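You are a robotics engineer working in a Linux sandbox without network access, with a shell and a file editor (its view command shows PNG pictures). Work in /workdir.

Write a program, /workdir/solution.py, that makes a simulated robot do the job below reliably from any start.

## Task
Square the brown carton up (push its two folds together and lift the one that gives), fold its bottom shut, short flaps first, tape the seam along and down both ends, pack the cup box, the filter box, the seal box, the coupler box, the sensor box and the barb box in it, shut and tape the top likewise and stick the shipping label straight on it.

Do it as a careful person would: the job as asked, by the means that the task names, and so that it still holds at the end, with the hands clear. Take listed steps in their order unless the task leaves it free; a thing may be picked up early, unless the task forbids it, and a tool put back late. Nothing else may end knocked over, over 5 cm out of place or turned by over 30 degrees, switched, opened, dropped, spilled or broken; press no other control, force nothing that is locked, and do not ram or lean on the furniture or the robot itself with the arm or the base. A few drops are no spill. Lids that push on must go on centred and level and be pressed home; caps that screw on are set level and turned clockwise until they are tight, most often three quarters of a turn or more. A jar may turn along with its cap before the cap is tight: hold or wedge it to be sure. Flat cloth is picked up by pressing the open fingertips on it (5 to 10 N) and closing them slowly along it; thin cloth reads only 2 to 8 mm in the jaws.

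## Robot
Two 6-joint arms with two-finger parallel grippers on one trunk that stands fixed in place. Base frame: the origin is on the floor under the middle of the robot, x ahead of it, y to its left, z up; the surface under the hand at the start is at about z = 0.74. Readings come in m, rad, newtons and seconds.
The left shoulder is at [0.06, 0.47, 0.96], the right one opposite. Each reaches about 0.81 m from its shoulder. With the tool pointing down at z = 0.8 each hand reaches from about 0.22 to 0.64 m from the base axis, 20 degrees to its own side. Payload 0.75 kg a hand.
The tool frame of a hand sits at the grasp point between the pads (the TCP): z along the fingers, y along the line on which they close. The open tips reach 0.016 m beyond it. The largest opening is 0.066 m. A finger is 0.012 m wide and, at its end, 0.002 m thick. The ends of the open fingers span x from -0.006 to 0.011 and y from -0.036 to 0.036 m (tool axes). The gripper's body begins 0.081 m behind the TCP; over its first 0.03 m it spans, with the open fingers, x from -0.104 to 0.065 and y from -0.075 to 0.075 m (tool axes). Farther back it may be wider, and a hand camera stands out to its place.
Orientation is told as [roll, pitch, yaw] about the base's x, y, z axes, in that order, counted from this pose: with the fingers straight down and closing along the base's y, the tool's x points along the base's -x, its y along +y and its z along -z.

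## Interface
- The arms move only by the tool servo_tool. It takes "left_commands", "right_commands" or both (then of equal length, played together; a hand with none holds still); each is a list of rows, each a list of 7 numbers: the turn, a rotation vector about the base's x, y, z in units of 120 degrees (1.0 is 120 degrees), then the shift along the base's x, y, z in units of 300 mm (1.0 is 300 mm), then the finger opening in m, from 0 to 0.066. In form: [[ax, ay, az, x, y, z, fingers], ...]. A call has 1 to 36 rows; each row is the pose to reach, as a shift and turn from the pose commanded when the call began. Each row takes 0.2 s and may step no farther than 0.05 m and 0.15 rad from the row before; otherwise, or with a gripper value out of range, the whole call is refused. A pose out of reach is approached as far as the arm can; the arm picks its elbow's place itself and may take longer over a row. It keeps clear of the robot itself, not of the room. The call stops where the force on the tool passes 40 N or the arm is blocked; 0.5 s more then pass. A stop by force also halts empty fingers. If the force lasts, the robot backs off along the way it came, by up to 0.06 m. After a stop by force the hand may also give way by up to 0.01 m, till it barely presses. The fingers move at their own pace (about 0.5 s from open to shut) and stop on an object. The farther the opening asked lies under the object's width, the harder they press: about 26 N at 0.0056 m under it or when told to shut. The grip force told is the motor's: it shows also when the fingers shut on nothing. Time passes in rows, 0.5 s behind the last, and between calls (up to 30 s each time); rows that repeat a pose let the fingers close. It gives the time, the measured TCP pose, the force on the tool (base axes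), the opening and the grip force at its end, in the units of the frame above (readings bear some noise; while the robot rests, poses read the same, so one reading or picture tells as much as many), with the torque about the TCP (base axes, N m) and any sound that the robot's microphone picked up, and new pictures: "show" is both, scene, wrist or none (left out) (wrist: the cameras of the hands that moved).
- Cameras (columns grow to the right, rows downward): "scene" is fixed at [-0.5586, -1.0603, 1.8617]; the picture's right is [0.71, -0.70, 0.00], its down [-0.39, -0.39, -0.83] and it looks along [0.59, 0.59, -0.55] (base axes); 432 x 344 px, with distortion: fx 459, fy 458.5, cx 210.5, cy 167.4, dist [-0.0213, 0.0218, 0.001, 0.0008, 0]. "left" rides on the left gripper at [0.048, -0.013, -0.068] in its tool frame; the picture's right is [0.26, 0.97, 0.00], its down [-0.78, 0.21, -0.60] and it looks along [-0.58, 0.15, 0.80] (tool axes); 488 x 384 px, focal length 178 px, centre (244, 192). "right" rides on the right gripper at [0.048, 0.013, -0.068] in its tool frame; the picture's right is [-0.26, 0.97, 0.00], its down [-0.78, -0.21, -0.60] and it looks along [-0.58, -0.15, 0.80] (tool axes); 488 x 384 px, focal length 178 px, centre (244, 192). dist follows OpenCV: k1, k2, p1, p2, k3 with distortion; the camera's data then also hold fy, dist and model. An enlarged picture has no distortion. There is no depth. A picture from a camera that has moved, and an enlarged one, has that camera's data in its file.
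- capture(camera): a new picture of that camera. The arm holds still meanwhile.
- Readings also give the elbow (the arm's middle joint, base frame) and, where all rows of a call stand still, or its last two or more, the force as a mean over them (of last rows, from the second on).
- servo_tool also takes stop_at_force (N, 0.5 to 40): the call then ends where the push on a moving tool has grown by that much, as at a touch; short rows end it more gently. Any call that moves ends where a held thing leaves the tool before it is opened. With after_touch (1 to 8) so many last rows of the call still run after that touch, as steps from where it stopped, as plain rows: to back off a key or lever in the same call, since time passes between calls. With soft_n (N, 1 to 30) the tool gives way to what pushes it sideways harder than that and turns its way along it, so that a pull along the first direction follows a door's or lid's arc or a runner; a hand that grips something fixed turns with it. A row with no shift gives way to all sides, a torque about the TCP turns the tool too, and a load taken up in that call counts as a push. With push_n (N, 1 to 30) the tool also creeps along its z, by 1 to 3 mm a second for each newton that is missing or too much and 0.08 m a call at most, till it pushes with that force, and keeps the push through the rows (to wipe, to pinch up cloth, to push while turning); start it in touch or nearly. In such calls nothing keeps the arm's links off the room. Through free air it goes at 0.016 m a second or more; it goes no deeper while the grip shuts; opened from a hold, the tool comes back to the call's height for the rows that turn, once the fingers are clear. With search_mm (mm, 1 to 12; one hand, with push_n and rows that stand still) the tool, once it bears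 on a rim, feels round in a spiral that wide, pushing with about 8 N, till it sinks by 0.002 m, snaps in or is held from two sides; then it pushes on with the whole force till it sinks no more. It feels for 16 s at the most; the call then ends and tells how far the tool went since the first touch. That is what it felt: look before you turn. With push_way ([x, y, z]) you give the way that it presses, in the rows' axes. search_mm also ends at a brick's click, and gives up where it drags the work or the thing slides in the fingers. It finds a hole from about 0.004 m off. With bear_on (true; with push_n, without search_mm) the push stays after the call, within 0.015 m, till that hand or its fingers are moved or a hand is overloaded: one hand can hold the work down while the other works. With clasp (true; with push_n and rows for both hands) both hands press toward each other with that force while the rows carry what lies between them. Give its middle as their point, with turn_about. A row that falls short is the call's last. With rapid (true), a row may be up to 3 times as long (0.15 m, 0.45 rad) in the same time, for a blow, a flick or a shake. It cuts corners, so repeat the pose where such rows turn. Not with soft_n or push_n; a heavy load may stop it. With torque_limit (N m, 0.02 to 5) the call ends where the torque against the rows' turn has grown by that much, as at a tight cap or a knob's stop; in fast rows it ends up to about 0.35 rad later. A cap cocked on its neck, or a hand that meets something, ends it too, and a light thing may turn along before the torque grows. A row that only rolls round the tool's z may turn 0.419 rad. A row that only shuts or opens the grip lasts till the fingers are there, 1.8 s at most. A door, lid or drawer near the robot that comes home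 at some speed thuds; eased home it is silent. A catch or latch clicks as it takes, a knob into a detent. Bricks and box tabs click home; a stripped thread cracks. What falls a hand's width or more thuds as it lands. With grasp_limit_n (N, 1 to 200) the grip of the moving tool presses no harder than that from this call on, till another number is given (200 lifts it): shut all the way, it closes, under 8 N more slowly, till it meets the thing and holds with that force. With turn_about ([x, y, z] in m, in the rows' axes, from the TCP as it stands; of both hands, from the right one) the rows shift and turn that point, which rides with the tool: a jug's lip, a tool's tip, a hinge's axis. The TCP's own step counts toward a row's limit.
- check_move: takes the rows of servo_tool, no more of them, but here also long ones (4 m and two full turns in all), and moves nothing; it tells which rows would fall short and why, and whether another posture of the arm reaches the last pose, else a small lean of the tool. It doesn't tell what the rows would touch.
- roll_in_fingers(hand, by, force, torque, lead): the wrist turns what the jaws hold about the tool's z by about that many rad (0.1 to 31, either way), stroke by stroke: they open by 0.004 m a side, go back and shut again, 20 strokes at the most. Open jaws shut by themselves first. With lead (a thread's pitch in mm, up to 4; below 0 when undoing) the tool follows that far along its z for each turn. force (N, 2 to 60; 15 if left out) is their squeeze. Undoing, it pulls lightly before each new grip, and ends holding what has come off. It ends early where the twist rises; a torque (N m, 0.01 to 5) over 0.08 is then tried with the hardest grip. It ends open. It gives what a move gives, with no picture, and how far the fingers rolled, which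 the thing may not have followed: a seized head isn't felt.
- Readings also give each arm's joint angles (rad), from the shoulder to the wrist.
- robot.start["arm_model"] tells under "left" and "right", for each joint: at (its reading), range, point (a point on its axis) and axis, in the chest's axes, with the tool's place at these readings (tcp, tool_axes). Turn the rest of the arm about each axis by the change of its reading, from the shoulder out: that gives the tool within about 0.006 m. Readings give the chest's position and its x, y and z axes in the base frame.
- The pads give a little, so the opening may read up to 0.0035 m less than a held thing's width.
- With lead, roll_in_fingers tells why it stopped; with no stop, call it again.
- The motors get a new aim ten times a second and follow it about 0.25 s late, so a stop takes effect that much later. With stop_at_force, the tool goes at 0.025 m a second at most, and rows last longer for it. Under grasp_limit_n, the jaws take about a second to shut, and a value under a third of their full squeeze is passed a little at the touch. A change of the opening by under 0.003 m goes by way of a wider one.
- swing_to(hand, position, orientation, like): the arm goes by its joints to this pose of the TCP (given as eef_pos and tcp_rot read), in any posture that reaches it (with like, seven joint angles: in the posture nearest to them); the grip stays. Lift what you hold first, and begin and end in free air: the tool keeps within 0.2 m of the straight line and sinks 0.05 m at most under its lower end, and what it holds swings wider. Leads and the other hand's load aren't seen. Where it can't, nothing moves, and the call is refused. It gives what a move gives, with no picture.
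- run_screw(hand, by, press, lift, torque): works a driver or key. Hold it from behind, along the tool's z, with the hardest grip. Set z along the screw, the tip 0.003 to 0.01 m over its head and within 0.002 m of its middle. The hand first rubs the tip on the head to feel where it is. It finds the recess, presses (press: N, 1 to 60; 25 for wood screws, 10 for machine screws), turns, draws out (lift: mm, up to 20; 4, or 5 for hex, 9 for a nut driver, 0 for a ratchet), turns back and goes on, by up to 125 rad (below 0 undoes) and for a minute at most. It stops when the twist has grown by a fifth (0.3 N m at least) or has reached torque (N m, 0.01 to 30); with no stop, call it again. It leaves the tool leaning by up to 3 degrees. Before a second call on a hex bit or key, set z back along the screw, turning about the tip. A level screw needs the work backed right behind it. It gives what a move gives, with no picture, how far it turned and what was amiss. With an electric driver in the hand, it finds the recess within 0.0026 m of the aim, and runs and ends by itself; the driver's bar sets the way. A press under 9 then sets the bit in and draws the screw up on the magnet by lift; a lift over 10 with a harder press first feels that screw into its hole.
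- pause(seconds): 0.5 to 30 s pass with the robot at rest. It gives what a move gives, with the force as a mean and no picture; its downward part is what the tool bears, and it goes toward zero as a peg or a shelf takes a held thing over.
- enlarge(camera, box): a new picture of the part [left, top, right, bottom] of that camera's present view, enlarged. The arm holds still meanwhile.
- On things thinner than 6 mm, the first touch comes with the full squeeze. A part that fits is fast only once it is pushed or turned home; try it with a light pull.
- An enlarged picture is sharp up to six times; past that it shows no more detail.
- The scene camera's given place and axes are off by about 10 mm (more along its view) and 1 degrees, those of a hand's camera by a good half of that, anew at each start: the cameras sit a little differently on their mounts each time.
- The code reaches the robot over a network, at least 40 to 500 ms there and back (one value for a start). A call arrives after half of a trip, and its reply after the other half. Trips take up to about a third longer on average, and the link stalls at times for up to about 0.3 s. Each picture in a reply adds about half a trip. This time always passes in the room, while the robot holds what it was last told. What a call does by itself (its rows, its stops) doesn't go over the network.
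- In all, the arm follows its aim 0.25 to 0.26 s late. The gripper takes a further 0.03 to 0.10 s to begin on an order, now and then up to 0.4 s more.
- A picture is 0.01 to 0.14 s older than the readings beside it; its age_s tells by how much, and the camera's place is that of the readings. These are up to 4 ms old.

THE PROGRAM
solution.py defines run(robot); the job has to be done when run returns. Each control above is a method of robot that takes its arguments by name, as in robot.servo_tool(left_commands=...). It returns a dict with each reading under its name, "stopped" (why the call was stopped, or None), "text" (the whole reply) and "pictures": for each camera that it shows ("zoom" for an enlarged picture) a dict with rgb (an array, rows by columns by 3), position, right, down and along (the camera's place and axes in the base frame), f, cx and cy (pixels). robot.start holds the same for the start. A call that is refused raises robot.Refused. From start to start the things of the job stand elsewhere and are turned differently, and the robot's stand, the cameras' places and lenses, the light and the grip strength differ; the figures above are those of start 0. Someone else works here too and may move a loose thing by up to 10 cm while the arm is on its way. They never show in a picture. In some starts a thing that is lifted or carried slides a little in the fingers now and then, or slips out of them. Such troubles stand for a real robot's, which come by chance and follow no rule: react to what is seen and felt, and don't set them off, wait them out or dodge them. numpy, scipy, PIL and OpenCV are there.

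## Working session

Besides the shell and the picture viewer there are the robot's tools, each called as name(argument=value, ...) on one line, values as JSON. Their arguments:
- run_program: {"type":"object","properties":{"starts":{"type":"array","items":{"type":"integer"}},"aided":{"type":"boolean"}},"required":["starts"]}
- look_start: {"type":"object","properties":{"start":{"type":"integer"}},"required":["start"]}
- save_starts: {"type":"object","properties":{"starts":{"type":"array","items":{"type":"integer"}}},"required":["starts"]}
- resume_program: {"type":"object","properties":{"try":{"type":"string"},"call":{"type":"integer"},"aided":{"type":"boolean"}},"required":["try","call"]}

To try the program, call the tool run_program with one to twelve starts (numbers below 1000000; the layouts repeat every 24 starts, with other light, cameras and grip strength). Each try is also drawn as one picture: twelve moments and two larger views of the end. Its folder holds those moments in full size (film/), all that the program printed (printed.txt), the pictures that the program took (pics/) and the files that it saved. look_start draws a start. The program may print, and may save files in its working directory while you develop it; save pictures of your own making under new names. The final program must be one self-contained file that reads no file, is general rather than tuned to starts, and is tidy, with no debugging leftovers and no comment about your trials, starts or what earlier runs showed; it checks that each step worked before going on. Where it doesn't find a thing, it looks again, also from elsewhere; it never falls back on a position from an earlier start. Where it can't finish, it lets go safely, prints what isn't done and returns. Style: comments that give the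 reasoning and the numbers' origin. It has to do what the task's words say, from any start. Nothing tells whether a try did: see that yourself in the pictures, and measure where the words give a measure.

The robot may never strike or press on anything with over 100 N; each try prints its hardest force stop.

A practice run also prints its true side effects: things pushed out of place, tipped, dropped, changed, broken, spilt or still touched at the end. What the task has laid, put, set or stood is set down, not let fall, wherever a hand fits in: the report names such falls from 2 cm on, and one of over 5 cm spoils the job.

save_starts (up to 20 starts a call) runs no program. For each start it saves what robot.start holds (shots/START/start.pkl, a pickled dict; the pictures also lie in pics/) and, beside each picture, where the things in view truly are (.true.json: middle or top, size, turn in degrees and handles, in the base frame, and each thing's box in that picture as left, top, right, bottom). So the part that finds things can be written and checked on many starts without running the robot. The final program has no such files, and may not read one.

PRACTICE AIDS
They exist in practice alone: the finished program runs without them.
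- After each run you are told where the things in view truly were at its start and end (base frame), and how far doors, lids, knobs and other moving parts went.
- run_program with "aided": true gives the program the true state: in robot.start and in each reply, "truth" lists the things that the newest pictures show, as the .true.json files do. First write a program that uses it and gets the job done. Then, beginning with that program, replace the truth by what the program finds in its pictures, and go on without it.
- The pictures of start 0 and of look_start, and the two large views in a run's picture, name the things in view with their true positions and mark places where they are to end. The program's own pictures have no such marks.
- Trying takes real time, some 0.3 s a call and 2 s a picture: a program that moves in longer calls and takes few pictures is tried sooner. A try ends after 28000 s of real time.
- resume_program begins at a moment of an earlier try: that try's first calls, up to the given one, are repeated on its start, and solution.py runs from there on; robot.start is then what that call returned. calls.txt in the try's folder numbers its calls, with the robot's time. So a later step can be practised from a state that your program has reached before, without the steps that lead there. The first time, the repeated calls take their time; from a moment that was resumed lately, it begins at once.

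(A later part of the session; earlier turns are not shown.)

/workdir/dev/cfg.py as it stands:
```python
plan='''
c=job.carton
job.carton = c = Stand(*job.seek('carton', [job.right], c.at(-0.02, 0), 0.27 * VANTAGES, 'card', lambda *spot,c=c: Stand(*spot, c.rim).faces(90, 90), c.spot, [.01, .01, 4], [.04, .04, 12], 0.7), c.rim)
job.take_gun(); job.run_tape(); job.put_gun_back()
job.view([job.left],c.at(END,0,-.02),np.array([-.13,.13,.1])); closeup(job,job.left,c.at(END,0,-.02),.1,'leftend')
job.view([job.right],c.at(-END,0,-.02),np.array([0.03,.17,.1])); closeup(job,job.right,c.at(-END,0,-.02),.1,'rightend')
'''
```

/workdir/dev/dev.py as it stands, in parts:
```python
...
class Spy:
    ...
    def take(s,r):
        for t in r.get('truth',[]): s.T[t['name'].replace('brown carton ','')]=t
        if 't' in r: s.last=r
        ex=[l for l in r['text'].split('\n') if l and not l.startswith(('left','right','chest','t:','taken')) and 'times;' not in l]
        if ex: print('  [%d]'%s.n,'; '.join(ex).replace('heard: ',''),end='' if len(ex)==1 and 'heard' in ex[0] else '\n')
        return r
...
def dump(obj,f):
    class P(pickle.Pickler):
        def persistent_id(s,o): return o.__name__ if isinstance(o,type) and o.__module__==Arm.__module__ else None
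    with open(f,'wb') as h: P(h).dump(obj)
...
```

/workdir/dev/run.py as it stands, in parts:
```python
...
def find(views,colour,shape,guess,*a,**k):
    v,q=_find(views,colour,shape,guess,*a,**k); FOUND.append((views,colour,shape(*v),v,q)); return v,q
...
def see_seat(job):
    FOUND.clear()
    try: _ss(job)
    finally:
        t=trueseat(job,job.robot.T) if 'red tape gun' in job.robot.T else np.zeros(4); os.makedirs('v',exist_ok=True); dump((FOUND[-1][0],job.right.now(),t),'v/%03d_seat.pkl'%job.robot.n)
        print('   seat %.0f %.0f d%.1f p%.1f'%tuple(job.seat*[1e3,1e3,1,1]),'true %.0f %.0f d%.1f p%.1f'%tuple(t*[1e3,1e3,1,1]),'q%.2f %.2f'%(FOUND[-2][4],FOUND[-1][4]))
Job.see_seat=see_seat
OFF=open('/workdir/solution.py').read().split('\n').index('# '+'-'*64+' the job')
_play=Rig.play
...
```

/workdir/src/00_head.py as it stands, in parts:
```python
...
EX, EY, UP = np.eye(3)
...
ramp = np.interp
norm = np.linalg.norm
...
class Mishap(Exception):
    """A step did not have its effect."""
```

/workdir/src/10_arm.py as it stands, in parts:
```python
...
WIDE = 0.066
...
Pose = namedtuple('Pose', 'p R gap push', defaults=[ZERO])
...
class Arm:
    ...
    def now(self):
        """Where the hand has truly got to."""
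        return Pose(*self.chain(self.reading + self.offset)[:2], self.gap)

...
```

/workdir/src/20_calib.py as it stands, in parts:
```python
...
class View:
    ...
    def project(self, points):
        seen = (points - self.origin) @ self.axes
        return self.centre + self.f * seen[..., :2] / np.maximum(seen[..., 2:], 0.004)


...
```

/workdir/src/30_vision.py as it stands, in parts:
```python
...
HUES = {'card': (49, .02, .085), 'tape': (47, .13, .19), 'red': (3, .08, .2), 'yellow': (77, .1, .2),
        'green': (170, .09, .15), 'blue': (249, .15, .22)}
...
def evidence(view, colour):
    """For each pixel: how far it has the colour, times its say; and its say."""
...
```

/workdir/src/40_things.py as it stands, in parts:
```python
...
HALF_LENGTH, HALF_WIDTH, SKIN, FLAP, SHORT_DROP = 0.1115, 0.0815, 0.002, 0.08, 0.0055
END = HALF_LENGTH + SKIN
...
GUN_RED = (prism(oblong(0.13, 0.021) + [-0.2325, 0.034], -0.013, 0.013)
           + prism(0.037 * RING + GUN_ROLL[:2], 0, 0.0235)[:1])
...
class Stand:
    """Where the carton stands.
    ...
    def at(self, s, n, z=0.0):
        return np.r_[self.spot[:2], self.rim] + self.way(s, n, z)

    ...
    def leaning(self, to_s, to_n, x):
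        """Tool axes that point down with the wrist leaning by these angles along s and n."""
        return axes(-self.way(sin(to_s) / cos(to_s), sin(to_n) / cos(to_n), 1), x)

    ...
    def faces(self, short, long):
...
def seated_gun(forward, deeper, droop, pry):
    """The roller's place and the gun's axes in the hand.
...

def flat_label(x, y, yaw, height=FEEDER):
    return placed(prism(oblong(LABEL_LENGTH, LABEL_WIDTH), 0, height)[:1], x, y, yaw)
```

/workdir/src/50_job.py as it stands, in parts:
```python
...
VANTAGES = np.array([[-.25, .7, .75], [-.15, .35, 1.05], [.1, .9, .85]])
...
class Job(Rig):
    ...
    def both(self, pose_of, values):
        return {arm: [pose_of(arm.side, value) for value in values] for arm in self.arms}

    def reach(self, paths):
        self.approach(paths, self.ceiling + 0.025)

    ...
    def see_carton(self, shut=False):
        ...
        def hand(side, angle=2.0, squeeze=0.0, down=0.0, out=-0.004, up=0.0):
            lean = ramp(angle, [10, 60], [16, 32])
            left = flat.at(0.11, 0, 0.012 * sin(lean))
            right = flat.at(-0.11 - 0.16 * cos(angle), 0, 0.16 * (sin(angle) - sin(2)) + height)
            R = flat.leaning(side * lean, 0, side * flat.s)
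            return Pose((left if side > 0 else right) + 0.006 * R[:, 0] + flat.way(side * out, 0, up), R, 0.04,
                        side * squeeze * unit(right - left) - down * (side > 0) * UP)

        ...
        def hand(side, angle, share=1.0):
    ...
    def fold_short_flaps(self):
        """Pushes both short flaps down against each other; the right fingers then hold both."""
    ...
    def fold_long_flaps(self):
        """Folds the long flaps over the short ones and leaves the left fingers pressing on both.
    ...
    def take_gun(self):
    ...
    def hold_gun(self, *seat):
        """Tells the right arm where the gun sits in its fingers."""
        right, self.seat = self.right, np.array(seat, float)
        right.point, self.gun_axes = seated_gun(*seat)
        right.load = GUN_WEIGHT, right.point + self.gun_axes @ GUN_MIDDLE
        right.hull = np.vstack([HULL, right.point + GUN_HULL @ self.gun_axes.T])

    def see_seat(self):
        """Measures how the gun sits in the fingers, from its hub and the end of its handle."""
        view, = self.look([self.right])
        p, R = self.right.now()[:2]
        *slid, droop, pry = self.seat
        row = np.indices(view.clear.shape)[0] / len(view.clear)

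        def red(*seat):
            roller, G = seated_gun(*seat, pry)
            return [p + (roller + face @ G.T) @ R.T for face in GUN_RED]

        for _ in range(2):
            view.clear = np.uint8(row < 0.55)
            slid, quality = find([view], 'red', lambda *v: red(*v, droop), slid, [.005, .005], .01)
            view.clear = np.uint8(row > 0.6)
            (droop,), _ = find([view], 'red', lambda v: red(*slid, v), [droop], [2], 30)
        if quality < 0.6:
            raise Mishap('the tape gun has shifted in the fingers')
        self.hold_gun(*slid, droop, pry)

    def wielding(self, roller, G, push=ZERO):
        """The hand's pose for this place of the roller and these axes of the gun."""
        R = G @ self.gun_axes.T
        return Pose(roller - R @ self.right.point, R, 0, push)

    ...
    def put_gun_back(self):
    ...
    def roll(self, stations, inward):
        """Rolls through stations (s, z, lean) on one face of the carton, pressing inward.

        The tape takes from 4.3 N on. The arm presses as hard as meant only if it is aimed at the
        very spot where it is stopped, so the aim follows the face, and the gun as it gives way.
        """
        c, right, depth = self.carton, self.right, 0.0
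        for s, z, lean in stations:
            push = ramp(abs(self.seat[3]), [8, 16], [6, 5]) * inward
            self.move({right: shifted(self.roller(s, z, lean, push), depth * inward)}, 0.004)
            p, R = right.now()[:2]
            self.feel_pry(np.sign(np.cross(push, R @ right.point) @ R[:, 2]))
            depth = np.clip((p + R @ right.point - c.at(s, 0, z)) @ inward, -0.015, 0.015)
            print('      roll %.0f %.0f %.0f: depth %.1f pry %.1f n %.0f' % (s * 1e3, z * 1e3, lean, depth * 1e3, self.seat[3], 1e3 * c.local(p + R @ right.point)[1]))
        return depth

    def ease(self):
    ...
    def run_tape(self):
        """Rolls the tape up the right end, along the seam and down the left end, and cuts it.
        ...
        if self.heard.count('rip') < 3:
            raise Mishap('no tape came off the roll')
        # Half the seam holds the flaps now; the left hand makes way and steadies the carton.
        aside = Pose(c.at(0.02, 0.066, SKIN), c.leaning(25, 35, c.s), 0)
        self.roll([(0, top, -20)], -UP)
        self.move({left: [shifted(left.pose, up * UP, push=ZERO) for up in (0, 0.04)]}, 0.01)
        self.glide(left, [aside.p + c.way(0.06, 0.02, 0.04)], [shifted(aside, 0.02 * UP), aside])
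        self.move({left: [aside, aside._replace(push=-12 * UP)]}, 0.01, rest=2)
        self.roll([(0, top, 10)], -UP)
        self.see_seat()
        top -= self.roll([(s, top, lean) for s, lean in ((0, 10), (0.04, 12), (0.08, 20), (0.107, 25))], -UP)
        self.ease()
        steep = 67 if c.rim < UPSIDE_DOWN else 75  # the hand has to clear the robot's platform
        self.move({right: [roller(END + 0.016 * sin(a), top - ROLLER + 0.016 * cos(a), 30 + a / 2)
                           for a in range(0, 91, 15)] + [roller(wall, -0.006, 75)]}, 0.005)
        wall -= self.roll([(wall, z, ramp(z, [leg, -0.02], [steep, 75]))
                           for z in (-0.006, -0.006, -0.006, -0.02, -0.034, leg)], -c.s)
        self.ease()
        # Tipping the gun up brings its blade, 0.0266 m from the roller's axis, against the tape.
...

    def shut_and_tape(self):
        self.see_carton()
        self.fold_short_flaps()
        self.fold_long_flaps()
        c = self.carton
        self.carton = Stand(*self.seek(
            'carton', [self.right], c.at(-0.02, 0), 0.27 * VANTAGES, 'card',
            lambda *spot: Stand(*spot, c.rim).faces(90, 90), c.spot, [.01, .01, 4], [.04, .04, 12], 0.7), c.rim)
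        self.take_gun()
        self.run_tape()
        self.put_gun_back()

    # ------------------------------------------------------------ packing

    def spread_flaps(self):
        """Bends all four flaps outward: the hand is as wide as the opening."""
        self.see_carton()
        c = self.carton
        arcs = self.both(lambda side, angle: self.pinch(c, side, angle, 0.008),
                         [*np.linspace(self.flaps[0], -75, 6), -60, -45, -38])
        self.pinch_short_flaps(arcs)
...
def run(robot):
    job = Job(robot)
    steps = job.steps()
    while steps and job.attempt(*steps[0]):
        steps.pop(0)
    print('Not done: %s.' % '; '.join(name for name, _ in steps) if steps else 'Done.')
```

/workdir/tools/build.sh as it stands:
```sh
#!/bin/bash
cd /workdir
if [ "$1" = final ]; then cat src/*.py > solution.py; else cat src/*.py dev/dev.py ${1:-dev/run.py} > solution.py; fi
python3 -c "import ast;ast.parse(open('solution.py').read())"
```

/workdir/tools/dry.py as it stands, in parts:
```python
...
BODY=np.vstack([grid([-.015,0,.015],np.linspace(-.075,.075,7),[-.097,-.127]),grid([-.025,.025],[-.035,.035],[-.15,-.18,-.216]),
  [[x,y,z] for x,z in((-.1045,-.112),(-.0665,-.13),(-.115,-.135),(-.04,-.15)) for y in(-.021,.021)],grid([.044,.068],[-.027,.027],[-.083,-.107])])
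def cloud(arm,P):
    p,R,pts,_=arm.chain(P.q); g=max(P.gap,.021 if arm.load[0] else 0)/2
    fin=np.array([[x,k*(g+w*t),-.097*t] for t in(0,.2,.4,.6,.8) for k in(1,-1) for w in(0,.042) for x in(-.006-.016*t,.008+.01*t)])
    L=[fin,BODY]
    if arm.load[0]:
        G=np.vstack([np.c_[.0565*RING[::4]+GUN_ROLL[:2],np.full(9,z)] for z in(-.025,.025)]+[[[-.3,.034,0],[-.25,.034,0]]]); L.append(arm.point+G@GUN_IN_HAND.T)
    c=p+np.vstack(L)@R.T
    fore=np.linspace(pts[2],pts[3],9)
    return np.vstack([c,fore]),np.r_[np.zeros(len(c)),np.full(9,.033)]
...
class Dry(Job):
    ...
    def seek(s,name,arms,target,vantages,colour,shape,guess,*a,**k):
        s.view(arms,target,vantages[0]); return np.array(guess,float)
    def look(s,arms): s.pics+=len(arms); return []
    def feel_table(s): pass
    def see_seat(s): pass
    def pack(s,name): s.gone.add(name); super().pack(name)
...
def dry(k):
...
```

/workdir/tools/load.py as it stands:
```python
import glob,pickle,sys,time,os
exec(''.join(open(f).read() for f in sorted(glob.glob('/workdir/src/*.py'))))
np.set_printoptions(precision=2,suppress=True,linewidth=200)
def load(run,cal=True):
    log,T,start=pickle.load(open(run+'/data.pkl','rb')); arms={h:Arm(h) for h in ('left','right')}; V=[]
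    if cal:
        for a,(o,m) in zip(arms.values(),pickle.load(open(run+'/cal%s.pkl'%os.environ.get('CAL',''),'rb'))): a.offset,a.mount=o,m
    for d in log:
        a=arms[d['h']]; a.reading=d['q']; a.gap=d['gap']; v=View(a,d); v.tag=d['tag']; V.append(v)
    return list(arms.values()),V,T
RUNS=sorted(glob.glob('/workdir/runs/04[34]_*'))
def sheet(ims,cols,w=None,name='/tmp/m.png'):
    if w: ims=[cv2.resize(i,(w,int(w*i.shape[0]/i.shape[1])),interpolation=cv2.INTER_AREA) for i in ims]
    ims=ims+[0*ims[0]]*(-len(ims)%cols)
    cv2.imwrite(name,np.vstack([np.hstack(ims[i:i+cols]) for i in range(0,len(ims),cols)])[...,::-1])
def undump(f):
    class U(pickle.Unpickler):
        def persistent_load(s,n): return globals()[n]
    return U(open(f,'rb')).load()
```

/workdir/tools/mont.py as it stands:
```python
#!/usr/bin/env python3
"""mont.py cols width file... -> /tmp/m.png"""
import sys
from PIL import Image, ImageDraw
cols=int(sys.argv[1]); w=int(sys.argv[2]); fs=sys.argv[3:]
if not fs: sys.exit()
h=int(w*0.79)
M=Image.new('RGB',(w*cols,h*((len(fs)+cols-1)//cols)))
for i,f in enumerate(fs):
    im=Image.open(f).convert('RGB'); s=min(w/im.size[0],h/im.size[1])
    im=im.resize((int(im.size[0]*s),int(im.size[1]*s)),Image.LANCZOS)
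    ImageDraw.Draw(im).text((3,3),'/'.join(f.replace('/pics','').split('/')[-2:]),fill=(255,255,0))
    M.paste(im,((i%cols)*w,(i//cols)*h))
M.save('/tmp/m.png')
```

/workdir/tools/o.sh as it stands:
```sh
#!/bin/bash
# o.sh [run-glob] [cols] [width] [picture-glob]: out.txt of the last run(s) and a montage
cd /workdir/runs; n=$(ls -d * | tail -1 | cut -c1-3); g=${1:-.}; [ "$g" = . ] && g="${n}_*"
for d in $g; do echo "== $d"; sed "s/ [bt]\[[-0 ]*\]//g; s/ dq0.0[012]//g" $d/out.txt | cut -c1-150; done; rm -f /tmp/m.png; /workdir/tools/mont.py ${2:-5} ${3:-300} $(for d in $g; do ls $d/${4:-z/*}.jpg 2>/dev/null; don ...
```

resume_program(try="060_start5", call=132, aided=true)

```text
start 5: the program ran to its end; ended at 582 s after 75 calls; force stops 0; side effects: none; picture: runs/062_start5/film.png
truly, at the start (base frame, m): brown carton middle [0.48, 0.001, 0.742], turned -78.0 degrees; cup box middle [0.47, 0.356, 0.765], turned -111.0 degrees; brown carton inside top [0.439, -0.008, 0.823], turned -78.0 degrees; filter box middle [0.431, 0.268, 0.765], turned -118.0 degrees; seal box middle [0.543, 0.324, 0.765], turned -116.0 degrees; coupler box middle [0.504, 0.236, 0.765], turned -109.0 degrees; sensor box middle [0.616, 0.291, 0.765], turned -110.0 degrees; barb box middle [0.577, 0.203, 0.765], turned -117.0 degrees; shipping label middle [0.511, -0.578, 0.815], turned -77.0 degrees; parts board middle [0.516, 0.283, 0.744], turned -114.0 degrees; brown carton front bottom flap middle [0.394, -0.018, 0.742], turned to 0.0 degrees (shut 90.0, open 0.0); brown carton left bottom flap middle [0.391, 0.013, 0.748], turned to 0.0 degrees (shut 90.0, open 0.0); brown carton back bottom flap middle [0.428, -0.174, 0.751], turned to 0.0 degrees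 (shut 90.0, open 0.0); brown carton left wall middle [0.474, 0.031, 0.748], turned to 2.0 degrees (shut 90.0, open 0.0); brown carton back wall middle [0.515, -0.155, 0.751], turned to 178.0 degrees (shut 90.0, open 0.0); brown carton left top flap middle [0.557, 0.049, 0.748], turned to 0.0 degrees (shut 90.0, open 0.0)
truly, at the end (base frame, m): brown carton middle [0.406, -0.12, 0.869], turned -40.0 degrees; cup box middle [0.47, 0.356, 0.765], turned -111.0 degrees; brown carton inside top [0.458, -0.058, 0.911], turned -40.0 degrees; filter box middle [0.431, 0.268, 0.765], turned -118.0 degrees; seal box middle [0.543, 0.324, 0.765], turned -116.0 degrees; coupler box middle [0.504, 0.236, 0.765], turned -109.0 degrees; sensor box middle [0.616, 0.291, 0.765], turned -110.0 degrees; barb box middle [0.577, 0.203, 0.765], turned -117.0 degrees; shipping label middle [0.511, -0.578, 0.815], turned -77.0 degrees; brown carton right wall middle [0.546, -0.131, 0.869], turned to 88.3 degrees (shut 90.0, open 0.0); brown carton right bottom flap middle [0.515, -0.104, 0.913], turned to 89.8 degrees (shut 90.0, open 0.0); brown carton left wall middle [0.375, 0.013, 0.869], turned to 88.3 degrees (shut 90.0, open 0.0); red tape gun middle [0.557, -0.398, 0.769], turned -3.0 degrees; brown carton left bottom flap middle [0.405, -0.014, 0.913], turned to 89.8 degrees (shut 90.0, open 0.0); brown carton front bottom flap middle [0.432, -0.089, 0.917], turned to 90.0 degrees (shut 90.0, open 0.0); brown carton right top flap middle [0.545, -0.131, 0.784], turned to -0.0 degrees (shut 90.0, open 0.0)
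truly, parts that move: brown carton front bottom flap turns from 90 (shut) to 0 (open) degrees: 0 at the start, 0 to 90.3 on the way, 90 at the end; brown carton left bottom flap turns from 90 (shut) to 0 (open) degrees: 0 at the start, 0 to 90 on the way, 89.8 at the end; brown carton back bottom flap turns from 90 (shut) to 0 (open) degrees: 0 at the start, 0 to 90.3 on the way, 90 at the end; brown carton left wall turns from 90 (shut) to 0 (open) degrees: 2 at the start, 2 to 88.6 on the way, 88.3 at the end; brown carton back wall turns from 90 (shut) to 0 (open) degrees: 178 at the start, 91.4 to 178 on the way, 91.7 at the end; brown carton left top flap turns from 90 (shut) to 0 (open) degrees: 0 at the start, 0 to 0 on the way, -0 at the end; brown carton right bottom flap turns from 90 (shut) to 0 (open) degrees: 90 at the start, 89.8 to 90 on the way, 89.8 at the end; brown carton front top flap turns from 90 (shut) to 0 (open) degrees: 2.8 at the start, 1.2 to 3 on the way, 1.2 at the end
```

```bash
cd /workdir && tools/o.sh . 5 290 '[cz]/*'
```

```text
== 062_start5
resumed 132 dt -0.4 dq 0.004
[145] 402s take_gun C 403 -122 869 y-41 t90 b[shut] sq GUN -1 5 d4 p-0
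   seat 0 1 d2.8 p0.0 true -1 6 d4.4 p-0.3 q0.87 0.73
  [149] rip      roll -126 -46 -45: depth 4.3 pry -3.7 n 3
      roll -126 -46 -45: depth 6.3 pry -7.8 n 2
      roll -126 -46 -45: depth 1.5 pry -13.0 n 3
      roll -126 -35 -45: depth 0.4 pry -17.4 n 1
  [153] rip      roll -126 -20 -45: depth -1.5 pry -18.5 n 0
  [154] rip      roll -126 -2 -45: depth -0.2 pry -18.1 n -1
  [158] rip      roll -107 14 5: depth -5.0 pry 0.0 n 3
      roll -107 14 5: depth -4.6 pry 0.0 n 2
  [160] rip      roll -80 14 5: depth -4.2 pry 0.0 n 1
  [161] rip      roll -40 14 5: depth -4.7 pry 0.0 n 0
  [162] rip, rip      roll 0 14 5: depth -5.1 pry 0.0 n 0
  [163] rip      roll 0 14 -20: depth 0.8 pry 1.1 n -0
  [167] rip      roll 0 14 10: depth -2.9 pry 4.1 n 1
   seat 8 0 d-9.2 p4.1 true 4 2 d2.6 p6.7 q0.83 0.29
  [169] rip      roll 0 14 10: depth 6.5 pry -3.0 n -2
      roll 40 14 12: depth 8.4 pry -0.0 n -0
      roll 80 14 20: depth 8.6 pry -0.0 n 1
      roll 107 14 25: depth 8.8 pry -0.0 n 0
  [173] snap      roll 126 -6 75: depth 10.7 pry 0.0 n 4
    [177] roll:556 r 13 -9 3 g24
      roll 126 -6 75: depth 15.0 pry 7.0 n 2
      roll 126 -6 75: depth 14.0 pry 14.8 n 1
      roll 126 -20 75: depth 10.4 pry 20.4 n 1
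      roll 126 -34 75: depth 11.3 pry 20.4 n 0
      roll 126 -46 75: depth 11.2 pry 20.4 n 1
   seat 7 -1 d-1.8 p0.0 true 4 1 d-0.4 p0.8 q0.88 0.15
[189] 528s run_tape C 406 -120 869 y-40 t90 GUN 4 -0 d-1 p1
[198] 559s put_gun_back
closeup (384, 488, 3) 665.3 260.8 462.3 [240. 120.] [0.   0.03 1.  ]
closeup (384, 488, 3) 634.5 229.8 469.3 [248. 114.] [-0.03 -0.01  1.  ]
real 292s
```

View /tmp/m.png

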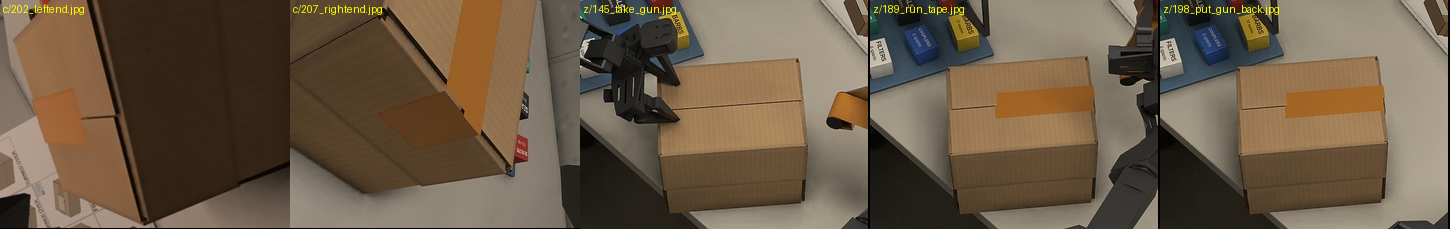

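```bash
cd /workdir && cat > /tmp/a.py <<'E'
exec(open('/workdir/tools/load.py').read())
ims=[]
for f in sorted(glob.glob('runs/062_start5/v/*seat.pkl')):
    (w,),P,t=undump(f); o,G=seated_gun(*t); im=w.rgb.copy(); w.clear[:]=1
    e=evidence(w,'red'); ims.append(np.hstack([im[100:,160:380],(255*np.dstack([e,e[...,1]])).astype(np.uint8)[100:,160:380]]))
sheet(ims,3)
E
python3 /tmp/a.py
```

```text
(no output)
```

View /tmp/m.png

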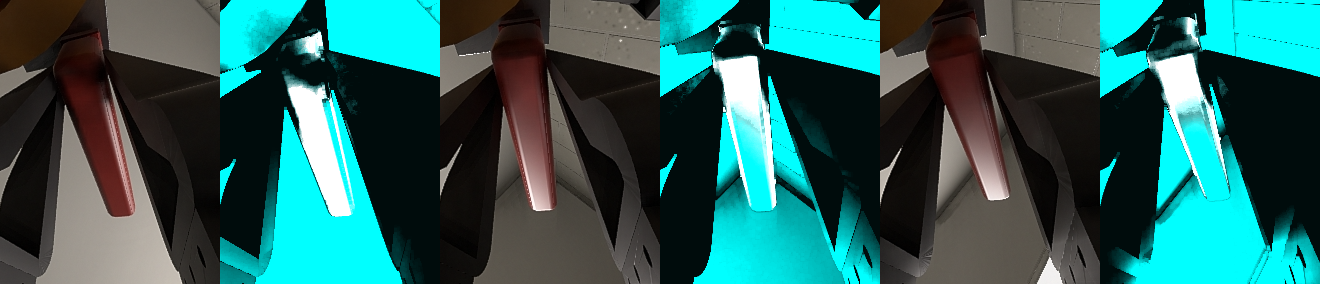

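```bash
cd /workdir && cat > /tmp/a.py <<'E'
exec(open('/workdir/tools/load.py').read())
HUES['pink']=(3,.012,.035)
for f in sorted(glob.glob('runs/062_start5/v/*seat.pkl')):
    (w,),P,t=undump(f); o,G=seated_gun(*t); row=np.indices(w.clear.shape)[0]/384
    pts=P.p+(o+np.c_[np.arange(-.25,-.35,-.008),np.full(13,.034),np.full(13,.013)]@G.T)@P.R.T
    u,v=w.project(pts).round().astype(int).T; c=cv2.blur(w.rgb.astype(float),(7,1))[v,u]/w.arm.grey
    print((100*c.mean(1)).round().astype(int),(1e3*(c[:,0]-c[:,1])/c.sum(1)).round().astype(int),(1e3*(c[:,1]-c[:,2])/c.sum(1)).round().astype(int))
    def red(*seat):
        o,G=seated_gun(*seat,t[3]*.7); return [P.p+(o+F@G.T)@P.R.T for F in GUN_RED]
    slid,droop=[0,0],0
    for _ in range(2):
        w.clear=np.uint8(row<.55); slid,q=find([w],'red',lambda *v:red(*v,droop),slid,[.005,.005],.01)
        w.clear=np.uint8(row>.6); (droop,),q2=find([w],'pink',lambda v:red(*slid,v),[droop],[2],30)
    print(slid*1e3,droop,q2,t*[1e3,1e3,1,1])
E
python3 /tmp/a.py
```

```text
[ 38  38  39  40  41  42  39 116 118 119 119 120 120] [359 351 343 336 324 316 284  -6  -6  -5  -6  -5  -5] [ 10  10   7   6   7   9  12 -11 -11 -12 -12 -11 -10]
[0.19 1.39] 3.1374999999999993 0.8358754102438386 [-0.98  6.19  4.42 -0.25]
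[105 112 119 127 136 144  52  55  54  54  54  54  55] [62 53 46 38 31 21  8  2 -2  1  3  3  1] [-22 -23 -24 -25 -22 -25   6   3   8   7   8   6   7]
[7.12 1.28] -5.0062500000000005 0.5140780326277876 [3.6  2.39 2.58 6.72]
[118 130 139 150 158 163  58  61  61  61  62  61  62] [26 19 16  8  2 -1  5  2  4  2  2  0  3] [-24 -22 -25 -26 -26 -26   0   6   5   6   5   6   4]
[ 7.09 -2.52] -1.9687500000000002 0.30513905262228946 [ 4.31  0.63 -0.44  0.76]
```

```bash
cd /workdir && python3 - <<'E'
p='src/50_job.py'; s=open(p).read()
a=s.index("    def see_seat"); b=s.index("    def wielding")
s=s[:a]+'''    def see_seat(self):
        view, = self.look([self.right])
        self.hold_gun(*gun_seat(view, self.right.now(), self.seat))

'''+s[b:]
s=s.replace('''        self.roll([(0, top, 10)], -UP)
        self.see_seat()
''','')
s=s.replace("ramp(abs(self.seat[3]), [8, 16], [6, 5])","ramp(abs(self.seat[3]), [8, 16, 26], [6, 5, 4.5])")
open(p,'w').write(s)
p='src/40_things.py'; s=open(p).read()
s=s.replace('''def flat_label''','''def gun_seat(view, hand, seat):
    """Measures how the gun sits in the hand, from its hub and the end of its handle."""
    *slid, droop, pry = seat
    view.clear = np.uint8(np.indices(view.clear.shape)[0] < 0.55 * len(view.clear))

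    def held(points, *values):
        roller, G = seated_gun(*values, pry)
        return hand.p + (roller + points @ G.T) @ hand.R.T

    for _ in range(2):
        slid, quality = find([view], 'red', lambda *v: [held(face, *v, droop) for face in GUN_RED],
                             slid, [.005, .005], .015)
        # Glare can whiten the handle, so its end is the first sharp step in colour along it.
        a, b = view.project(held(np.array([[-.22, .034, .013], [-.5, .034, .013]]), *slid, 0))
        line = np.clip(np.linspace(a, b, int(norm(b - a))), 0, np.array(view.clear.shape[::-1]) - 1)
        u, v = line.round().astype(int).T
        colours = cv2.blur(view.rgb.astype(float), (5, 1))[v, u]
        steps = norm(colours[2:] - colours[:-2], axis=1)
        first = np.argmax(steps >= min(20, steps.max()))
        end = v[first + 1 + steps[first:first + 5].argmax()]
        droop = min(np.arange(-30, 45, 0.25), key=lambda angle: abs(
            view.project(held(np.array([-.296, .034, .012]), *slid, angle))[1] - end))
    if quality < 0.6 or abs(droop) > 20:
        raise Mishap('the tape gun has shifted in the fingers')
    return *slid, droop, pry


def flat_label''')
open(p,'w').write(s)
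p='tools/dry.py'; s=open(p).read()
s=s.replace("L=[fin,BODY]","L=[fin,BODY.copy()]; L[1][:42,1]*=max(.052,g+.042)/.075")
open(p,'w').write(s)
p='dev/run.py'; s=open(p).read()
s=s.replace("'q%.2f %.2f'%(FOUND[-2][4],FOUND[-1][4])","'q%.2f'%FOUND[-1][4]")
open(p,'w').write(s)
E
cat > /tmp/a.py <<'E'
exec(open('/workdir/tools/load.py').read())
for f in sorted(glob.glob('runs/*/v/*seat.pkl')):
    (w,),P,t=undump(f); print(np.array(gun_seat(w,P,[0,0,0,t[3]*.7]))*[1e3,1e3,1,1],t*[1e3,1e3,1,1])
E
python3 /tmp/a.py; python3 tools/dry.py 0 8 tape 2>&1 | grep -v roll\ [-0-9] | tail; sed -n '584,594p' src/50_job.py; tools/build.sh
```

```text
[ 0.15  1.52  3.75 -0.18] [-0.98  6.19  4.42 -0.25]
[7.16 2.89 1.5  4.7 ] [3.6  2.39 2.58 6.72]
[ 7.1  -2.3  -0.5   0.53] [ 4.31  0.63 -0.44  0.76]
2 layouts, time 1076.0
                           for z in (-0.006, -0.006, -0.006, -0.02, -0.034, leg)], -c.s)
        self.ease()
        # Tipping the gun up brings its blade, 0.0266 m from the roller's axis, against the tape.
        self.heard = ''
        self.move({right: [roller(wall + max(0, 0.0266 * cos(lean + 23) - ROLLER), leg, lean, -2.5 * c.s)
                           for lean in range(50, 29, -5)]}, 0.004)
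        self.move({right: [roller(wall + 0.005, leg, 30), roller(wall + 0.025, leg, 30),
                           roller(wall + 0.03, 0.05, 24)]}, 0.006)
        self.move({right: roller(-0.1, 0.07, -20)}, 0.02)
        self.feel_pry(np.sign(self.seat[3]))
        self.see_seat()
```

```bash
cd /workdir && python3 - <<'E'
p='src/50_job.py'; s=open(p).read()
a=s.index("    def shut_and_tape"); b=s.index("    # ------------------------------------------------------------ packing")
s=s[:a]+'''    def tape_is_on(self):
        """Looks along the seam from above both ends."""
        c = self.carton
        self.reach(self.both(lambda side, s: Pose(c.at(side * s, 0.02, 0.04), c.leaning(0, -22, side * c.s), WIDE),
                             [0.165]))
        return all([taped(view, c) for view in self.look(self.arms)])

    def shut(self):
        self.see_carton()
        self.fold_short_flaps()
        self.fold_long_flaps()

    def tape(self):
        c = self.carton
        self.carton = Stand(*self.seek(
            'carton', [self.right], c.at(-0.02, 0), 0.27 * VANTAGES, 'card',
            lambda *spot: Stand(*spot, c.rim).faces(90, 90), c.spot, [.01, .01, 4], [.04, .04, 12], 0.7), c.rim)
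        self.take_gun()
        self.run_tape()
        self.put_gun_back()
        print('TAPE', self.tape_is_on())

    def shut_and_tape(self):
        self.shut()
        self.tape()

'''+s[b:]
open(p,'w').write(s)
p='src/40_things.py'; s=open(p).read()
s=s.replace('''def flat_label''','''def taped(view, carton):
    """Whether the seam differs in tint from the card beside it, all along this arm's half of it."""
    side = view.arm.side
    stations = ([(side * s, SKIN) for s in np.arange(0, 0.101, 0.0125)]
                + [(side * END, z) for z in (-0.012, -0.022, -0.032)])
    points = np.array([[carton.at(s, n, z) for n in (-.009, .009, -.05, .05)] for s, z in stations])
    u, v = np.clip(view.project(points), 0, np.array(view.clear.shape[::-1]) - 1).round().astype(int).T
    tint = np.log(cv2.blur(view.rgb + 4.0, (5, 3))[v, u])
    difference = (tint[:2] - tint[2:]).mean(0).std(1)
    print('   tape', (100 * difference).round().astype(int), view.clear[v, u].mean().round(2))
    return (difference > 0.025).all()


def flat_label''')
open(p,'w').write(s)
p='dev/run.py'; s=open(p).read()
s=s.replace("OFF=open(","""_taped=taped; NT=[0]
def taped(view,c):
    NT[0]+=1; os.makedirs('v',exist_ok=True); dump((view,c),'v/t%d_seam.pkl'%NT[0]); cv2.imwrite('v/t%d_seam.jpg'%NT[0],view.rgb[...,::-1].copy()); return _taped(view,c)
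OFF=open(""")
open(p,'w').write(s)
p='src/50_job.py'; s=open(p).read()
import re
s=re.sub(r"            print\('      roll.*\n","",s)
s=s.replace("        return depth\n","        print('   roll: depth %.1f pry %.1f' % (depth * 1e3, self.seat[3]))\n        return depth\n")
open(p,'w').write(s)
p='dev/dev.py'; s=open(p).read()
s=s.replace("        if ex: print(","        if len(ex)==1 and 'heard' in ex[0]: print(' '+ex[0].replace('heard: ','').replace('rip','r').replace(', ',''),end='')\n        elif ex: print(")
open(p,'w').write(s)
E
echo "plan='job.tape(); rest(5)'" > dev/cfg.py; python3 tools/dry.py 5 11 tape 2>&1 | grep -v "roll:\|TAPE" | tail; tools/build.sh
```

```text
2 layouts, time 1067.0
```

resume_program(try="060_start5", call=132, aided=true)

```text
start 5: the program ran to its end; ended at 788 s after 139 calls; force stops 0; side effects: none; picture: runs/063_start5/film.png
truly, at the start (base frame, m): brown carton middle [0.48, 0.001, 0.742], turned -78.0 degrees; cup box middle [0.47, 0.356, 0.765], turned -111.0 degrees; brown carton inside top [0.439, -0.008, 0.823], turned -78.0 degrees; filter box middle [0.431, 0.268, 0.765], turned -118.0 degrees; seal box middle [0.543, 0.324, 0.765], turned -116.0 degrees; coupler box middle [0.504, 0.236, 0.765], turned -109.0 degrees; sensor box middle [0.616, 0.291, 0.765], turned -110.0 degrees; barb box middle [0.577, 0.203, 0.765], turned -117.0 degrees; shipping label middle [0.511, -0.578, 0.815], turned -77.0 degrees; parts board middle [0.516, 0.283, 0.744], turned -114.0 degrees; brown carton front bottom flap middle [0.394, -0.018, 0.742], turned to 0.0 degrees (shut 90.0, open 0.0); brown carton left bottom flap middle [0.391, 0.013, 0.748], turned to 0.0 degrees (shut 90.0, open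 0.0); brown carton back bottom flap middle [0.428, -0.174, 0.751], turned to 0.0 degrees (shut 90.0, open 0.0); brown carton left wall middle [0.474, 0.031, 0.748], turned to 2.0 degrees (shut 90.0, open 0.0); brown carton back wall middle [0.515, -0.155, 0.751], turned to 178.0 degrees (shut 90.0, open 0.0); brown carton left top flap middle [0.557, 0.049, 0.748], turned to 0.0 degrees (shut 90.0, open 0.0)
truly, at the end (base frame, m): brown carton middle [0.496, 0.016, 0.79], turned -93.0 degrees; cup box middle [0.439, -0.037, 0.765], turned -93.0 degrees; brown carton inside top [0.414, 0.021, 0.748], turned -93.0 degrees; filter box middle [0.382, -0.028, 0.765], turned 88.0 degrees; seal box middle [0.543, 0.324, 0.765], turned -116.0 degrees; coupler box middle [0.504, 0.236, 0.765], turned -109.0 degrees; sensor box middle [0.616, 0.291, 0.765], turned -110.0 degrees; barb box middle [0.577, 0.203, 0.765], turned -117.0 degrees; shipping label middle [0.511, -0.578, 0.815], turned -77.0 degrees; brown carton left top flap middle [0.421, 0.152, 0.869], turned to -31.6 degrees (shut 90.0, open 0.0); brown carton back top flap middle [0.304, 0.023, 0.867], turned to -43.8 degrees (shut 90.0, open 0.0); brown carton left wall middle [0.421, 0.13, 0.79], turned to 88.3 degrees (shut 90.0, open 0.0); brown carton back wall middle [0.332, 0.021, 0.79], turned to 91.7 degrees (shut 90.0, open 0.0); brown carton left bottom flap middle [0.42, 0.09, 0.746], turned to 89.7 degrees (shut 90.0, open 0.0); brown carton front top flap middle [0.524, 0.014, 0.867], turned to -44.4 degrees (shut 90.0, open 0.0); parts board middle [0.516, 0.283, 0.744], turned -114.0 degrees
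truly, parts that move: brown carton front bottom flap turns from 90 (shut) to 0 (open) degrees: 0 at the start, 0 to 90.3 on the way, 89.9 at the end; brown carton left bottom flap turns from 90 (shut) to 0 (open) degrees: 0 at the start, 0 to 90 on the way, 89.7 at the end; brown carton back bottom flap turns from 90 (shut) to 0 (open) degrees: 0 at the start, 0 to 90.3 on the way, 89.9 at the end; brown carton left wall turns from 90 (shut) to 0 (open) degrees: 2 at the start, 2 to 88.6 on the way, 88.3 at the end; brown carton back wall turns from 90 (shut) to 0 (open) degrees: 178 at the start, 91.4 to 178 on the way, 91.7 at the end; brown carton left top flap turns from 90 (shut) to 0 (open) degrees: 0 at the start, -58.9 to 0 on the way, -31.6 at the end; brown carton right bottom flap turns from 90 (shut) to 0 (open) degrees: 90 at the start, 89.7 to 90 on the way, 89.7 at the end; brown carton front top flap turns from 90 (shut) to 0 (open) degrees: 2.8 at the start, -85.9 to 3 on the way, -44.4 at the end
```

```bash
cd /workdir && tools/o.sh . 4 380 'v/t*seam'
```

```text
== 063_start5
resumed 132 dt -0.4 dq 0.004
[145] 401s take_gun C 403 -122 869 y-41 t90 b[shut] sq GUN -1 5 d4 p-0
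   seat 2 1 d3.2 p0.0 true 0 7 d4.4 p-0.1 q0.87
 r    [149] roll:540 r -7 10 0 g23
 r r   roll: depth -3.5 pry -20.4
 r r rr r   roll: depth -2.8 pry 0.0
 r   roll: depth 1.0 pry 1.5
 r rr rr   roll: depth -1.1 pry -0.0
    [174] roll:540 r 13 -8 1 dq0.03 g25
 r    [175] roll:540 r 12 -7 -1 g27
 r r   roll: depth -4.6 pry 21.1
 snap   seat 12 2 d3.2 p0.0 true 9 4 d3.1 p0.5 q0.88
[187] 527s run_tape C 406 -119 869 y-40 t90 GUN 9 5 d4 p0
[196] 558s put_gun_back
   tape [23 26 33 34 35 35 36 36 32 32 15 12] 0.69
   tape [35 35 34 35 40 40 39 38 36 24 17  7] 0.69
TAPE True
[210] 600s turn_back C 363 20 869 y-88 t90
[222] 644s turn_over C 499 19 790 y-91 t90 t[-0 -0 - 1]
[243] 706s spread_flaps C 496 16 790 y-93 t90 t[-32 - -44 -44]
[253] 737s pack
[264] 772s pack
   see seal box: 448 176 [78.] q0.15 0.23 0.15 0.25 0.15 0.28 err -95 -148 14°
!! pack: the seal box is not to be seen as it should be
MISHAP the seal box is not to be seen as it should be
real 396s
```

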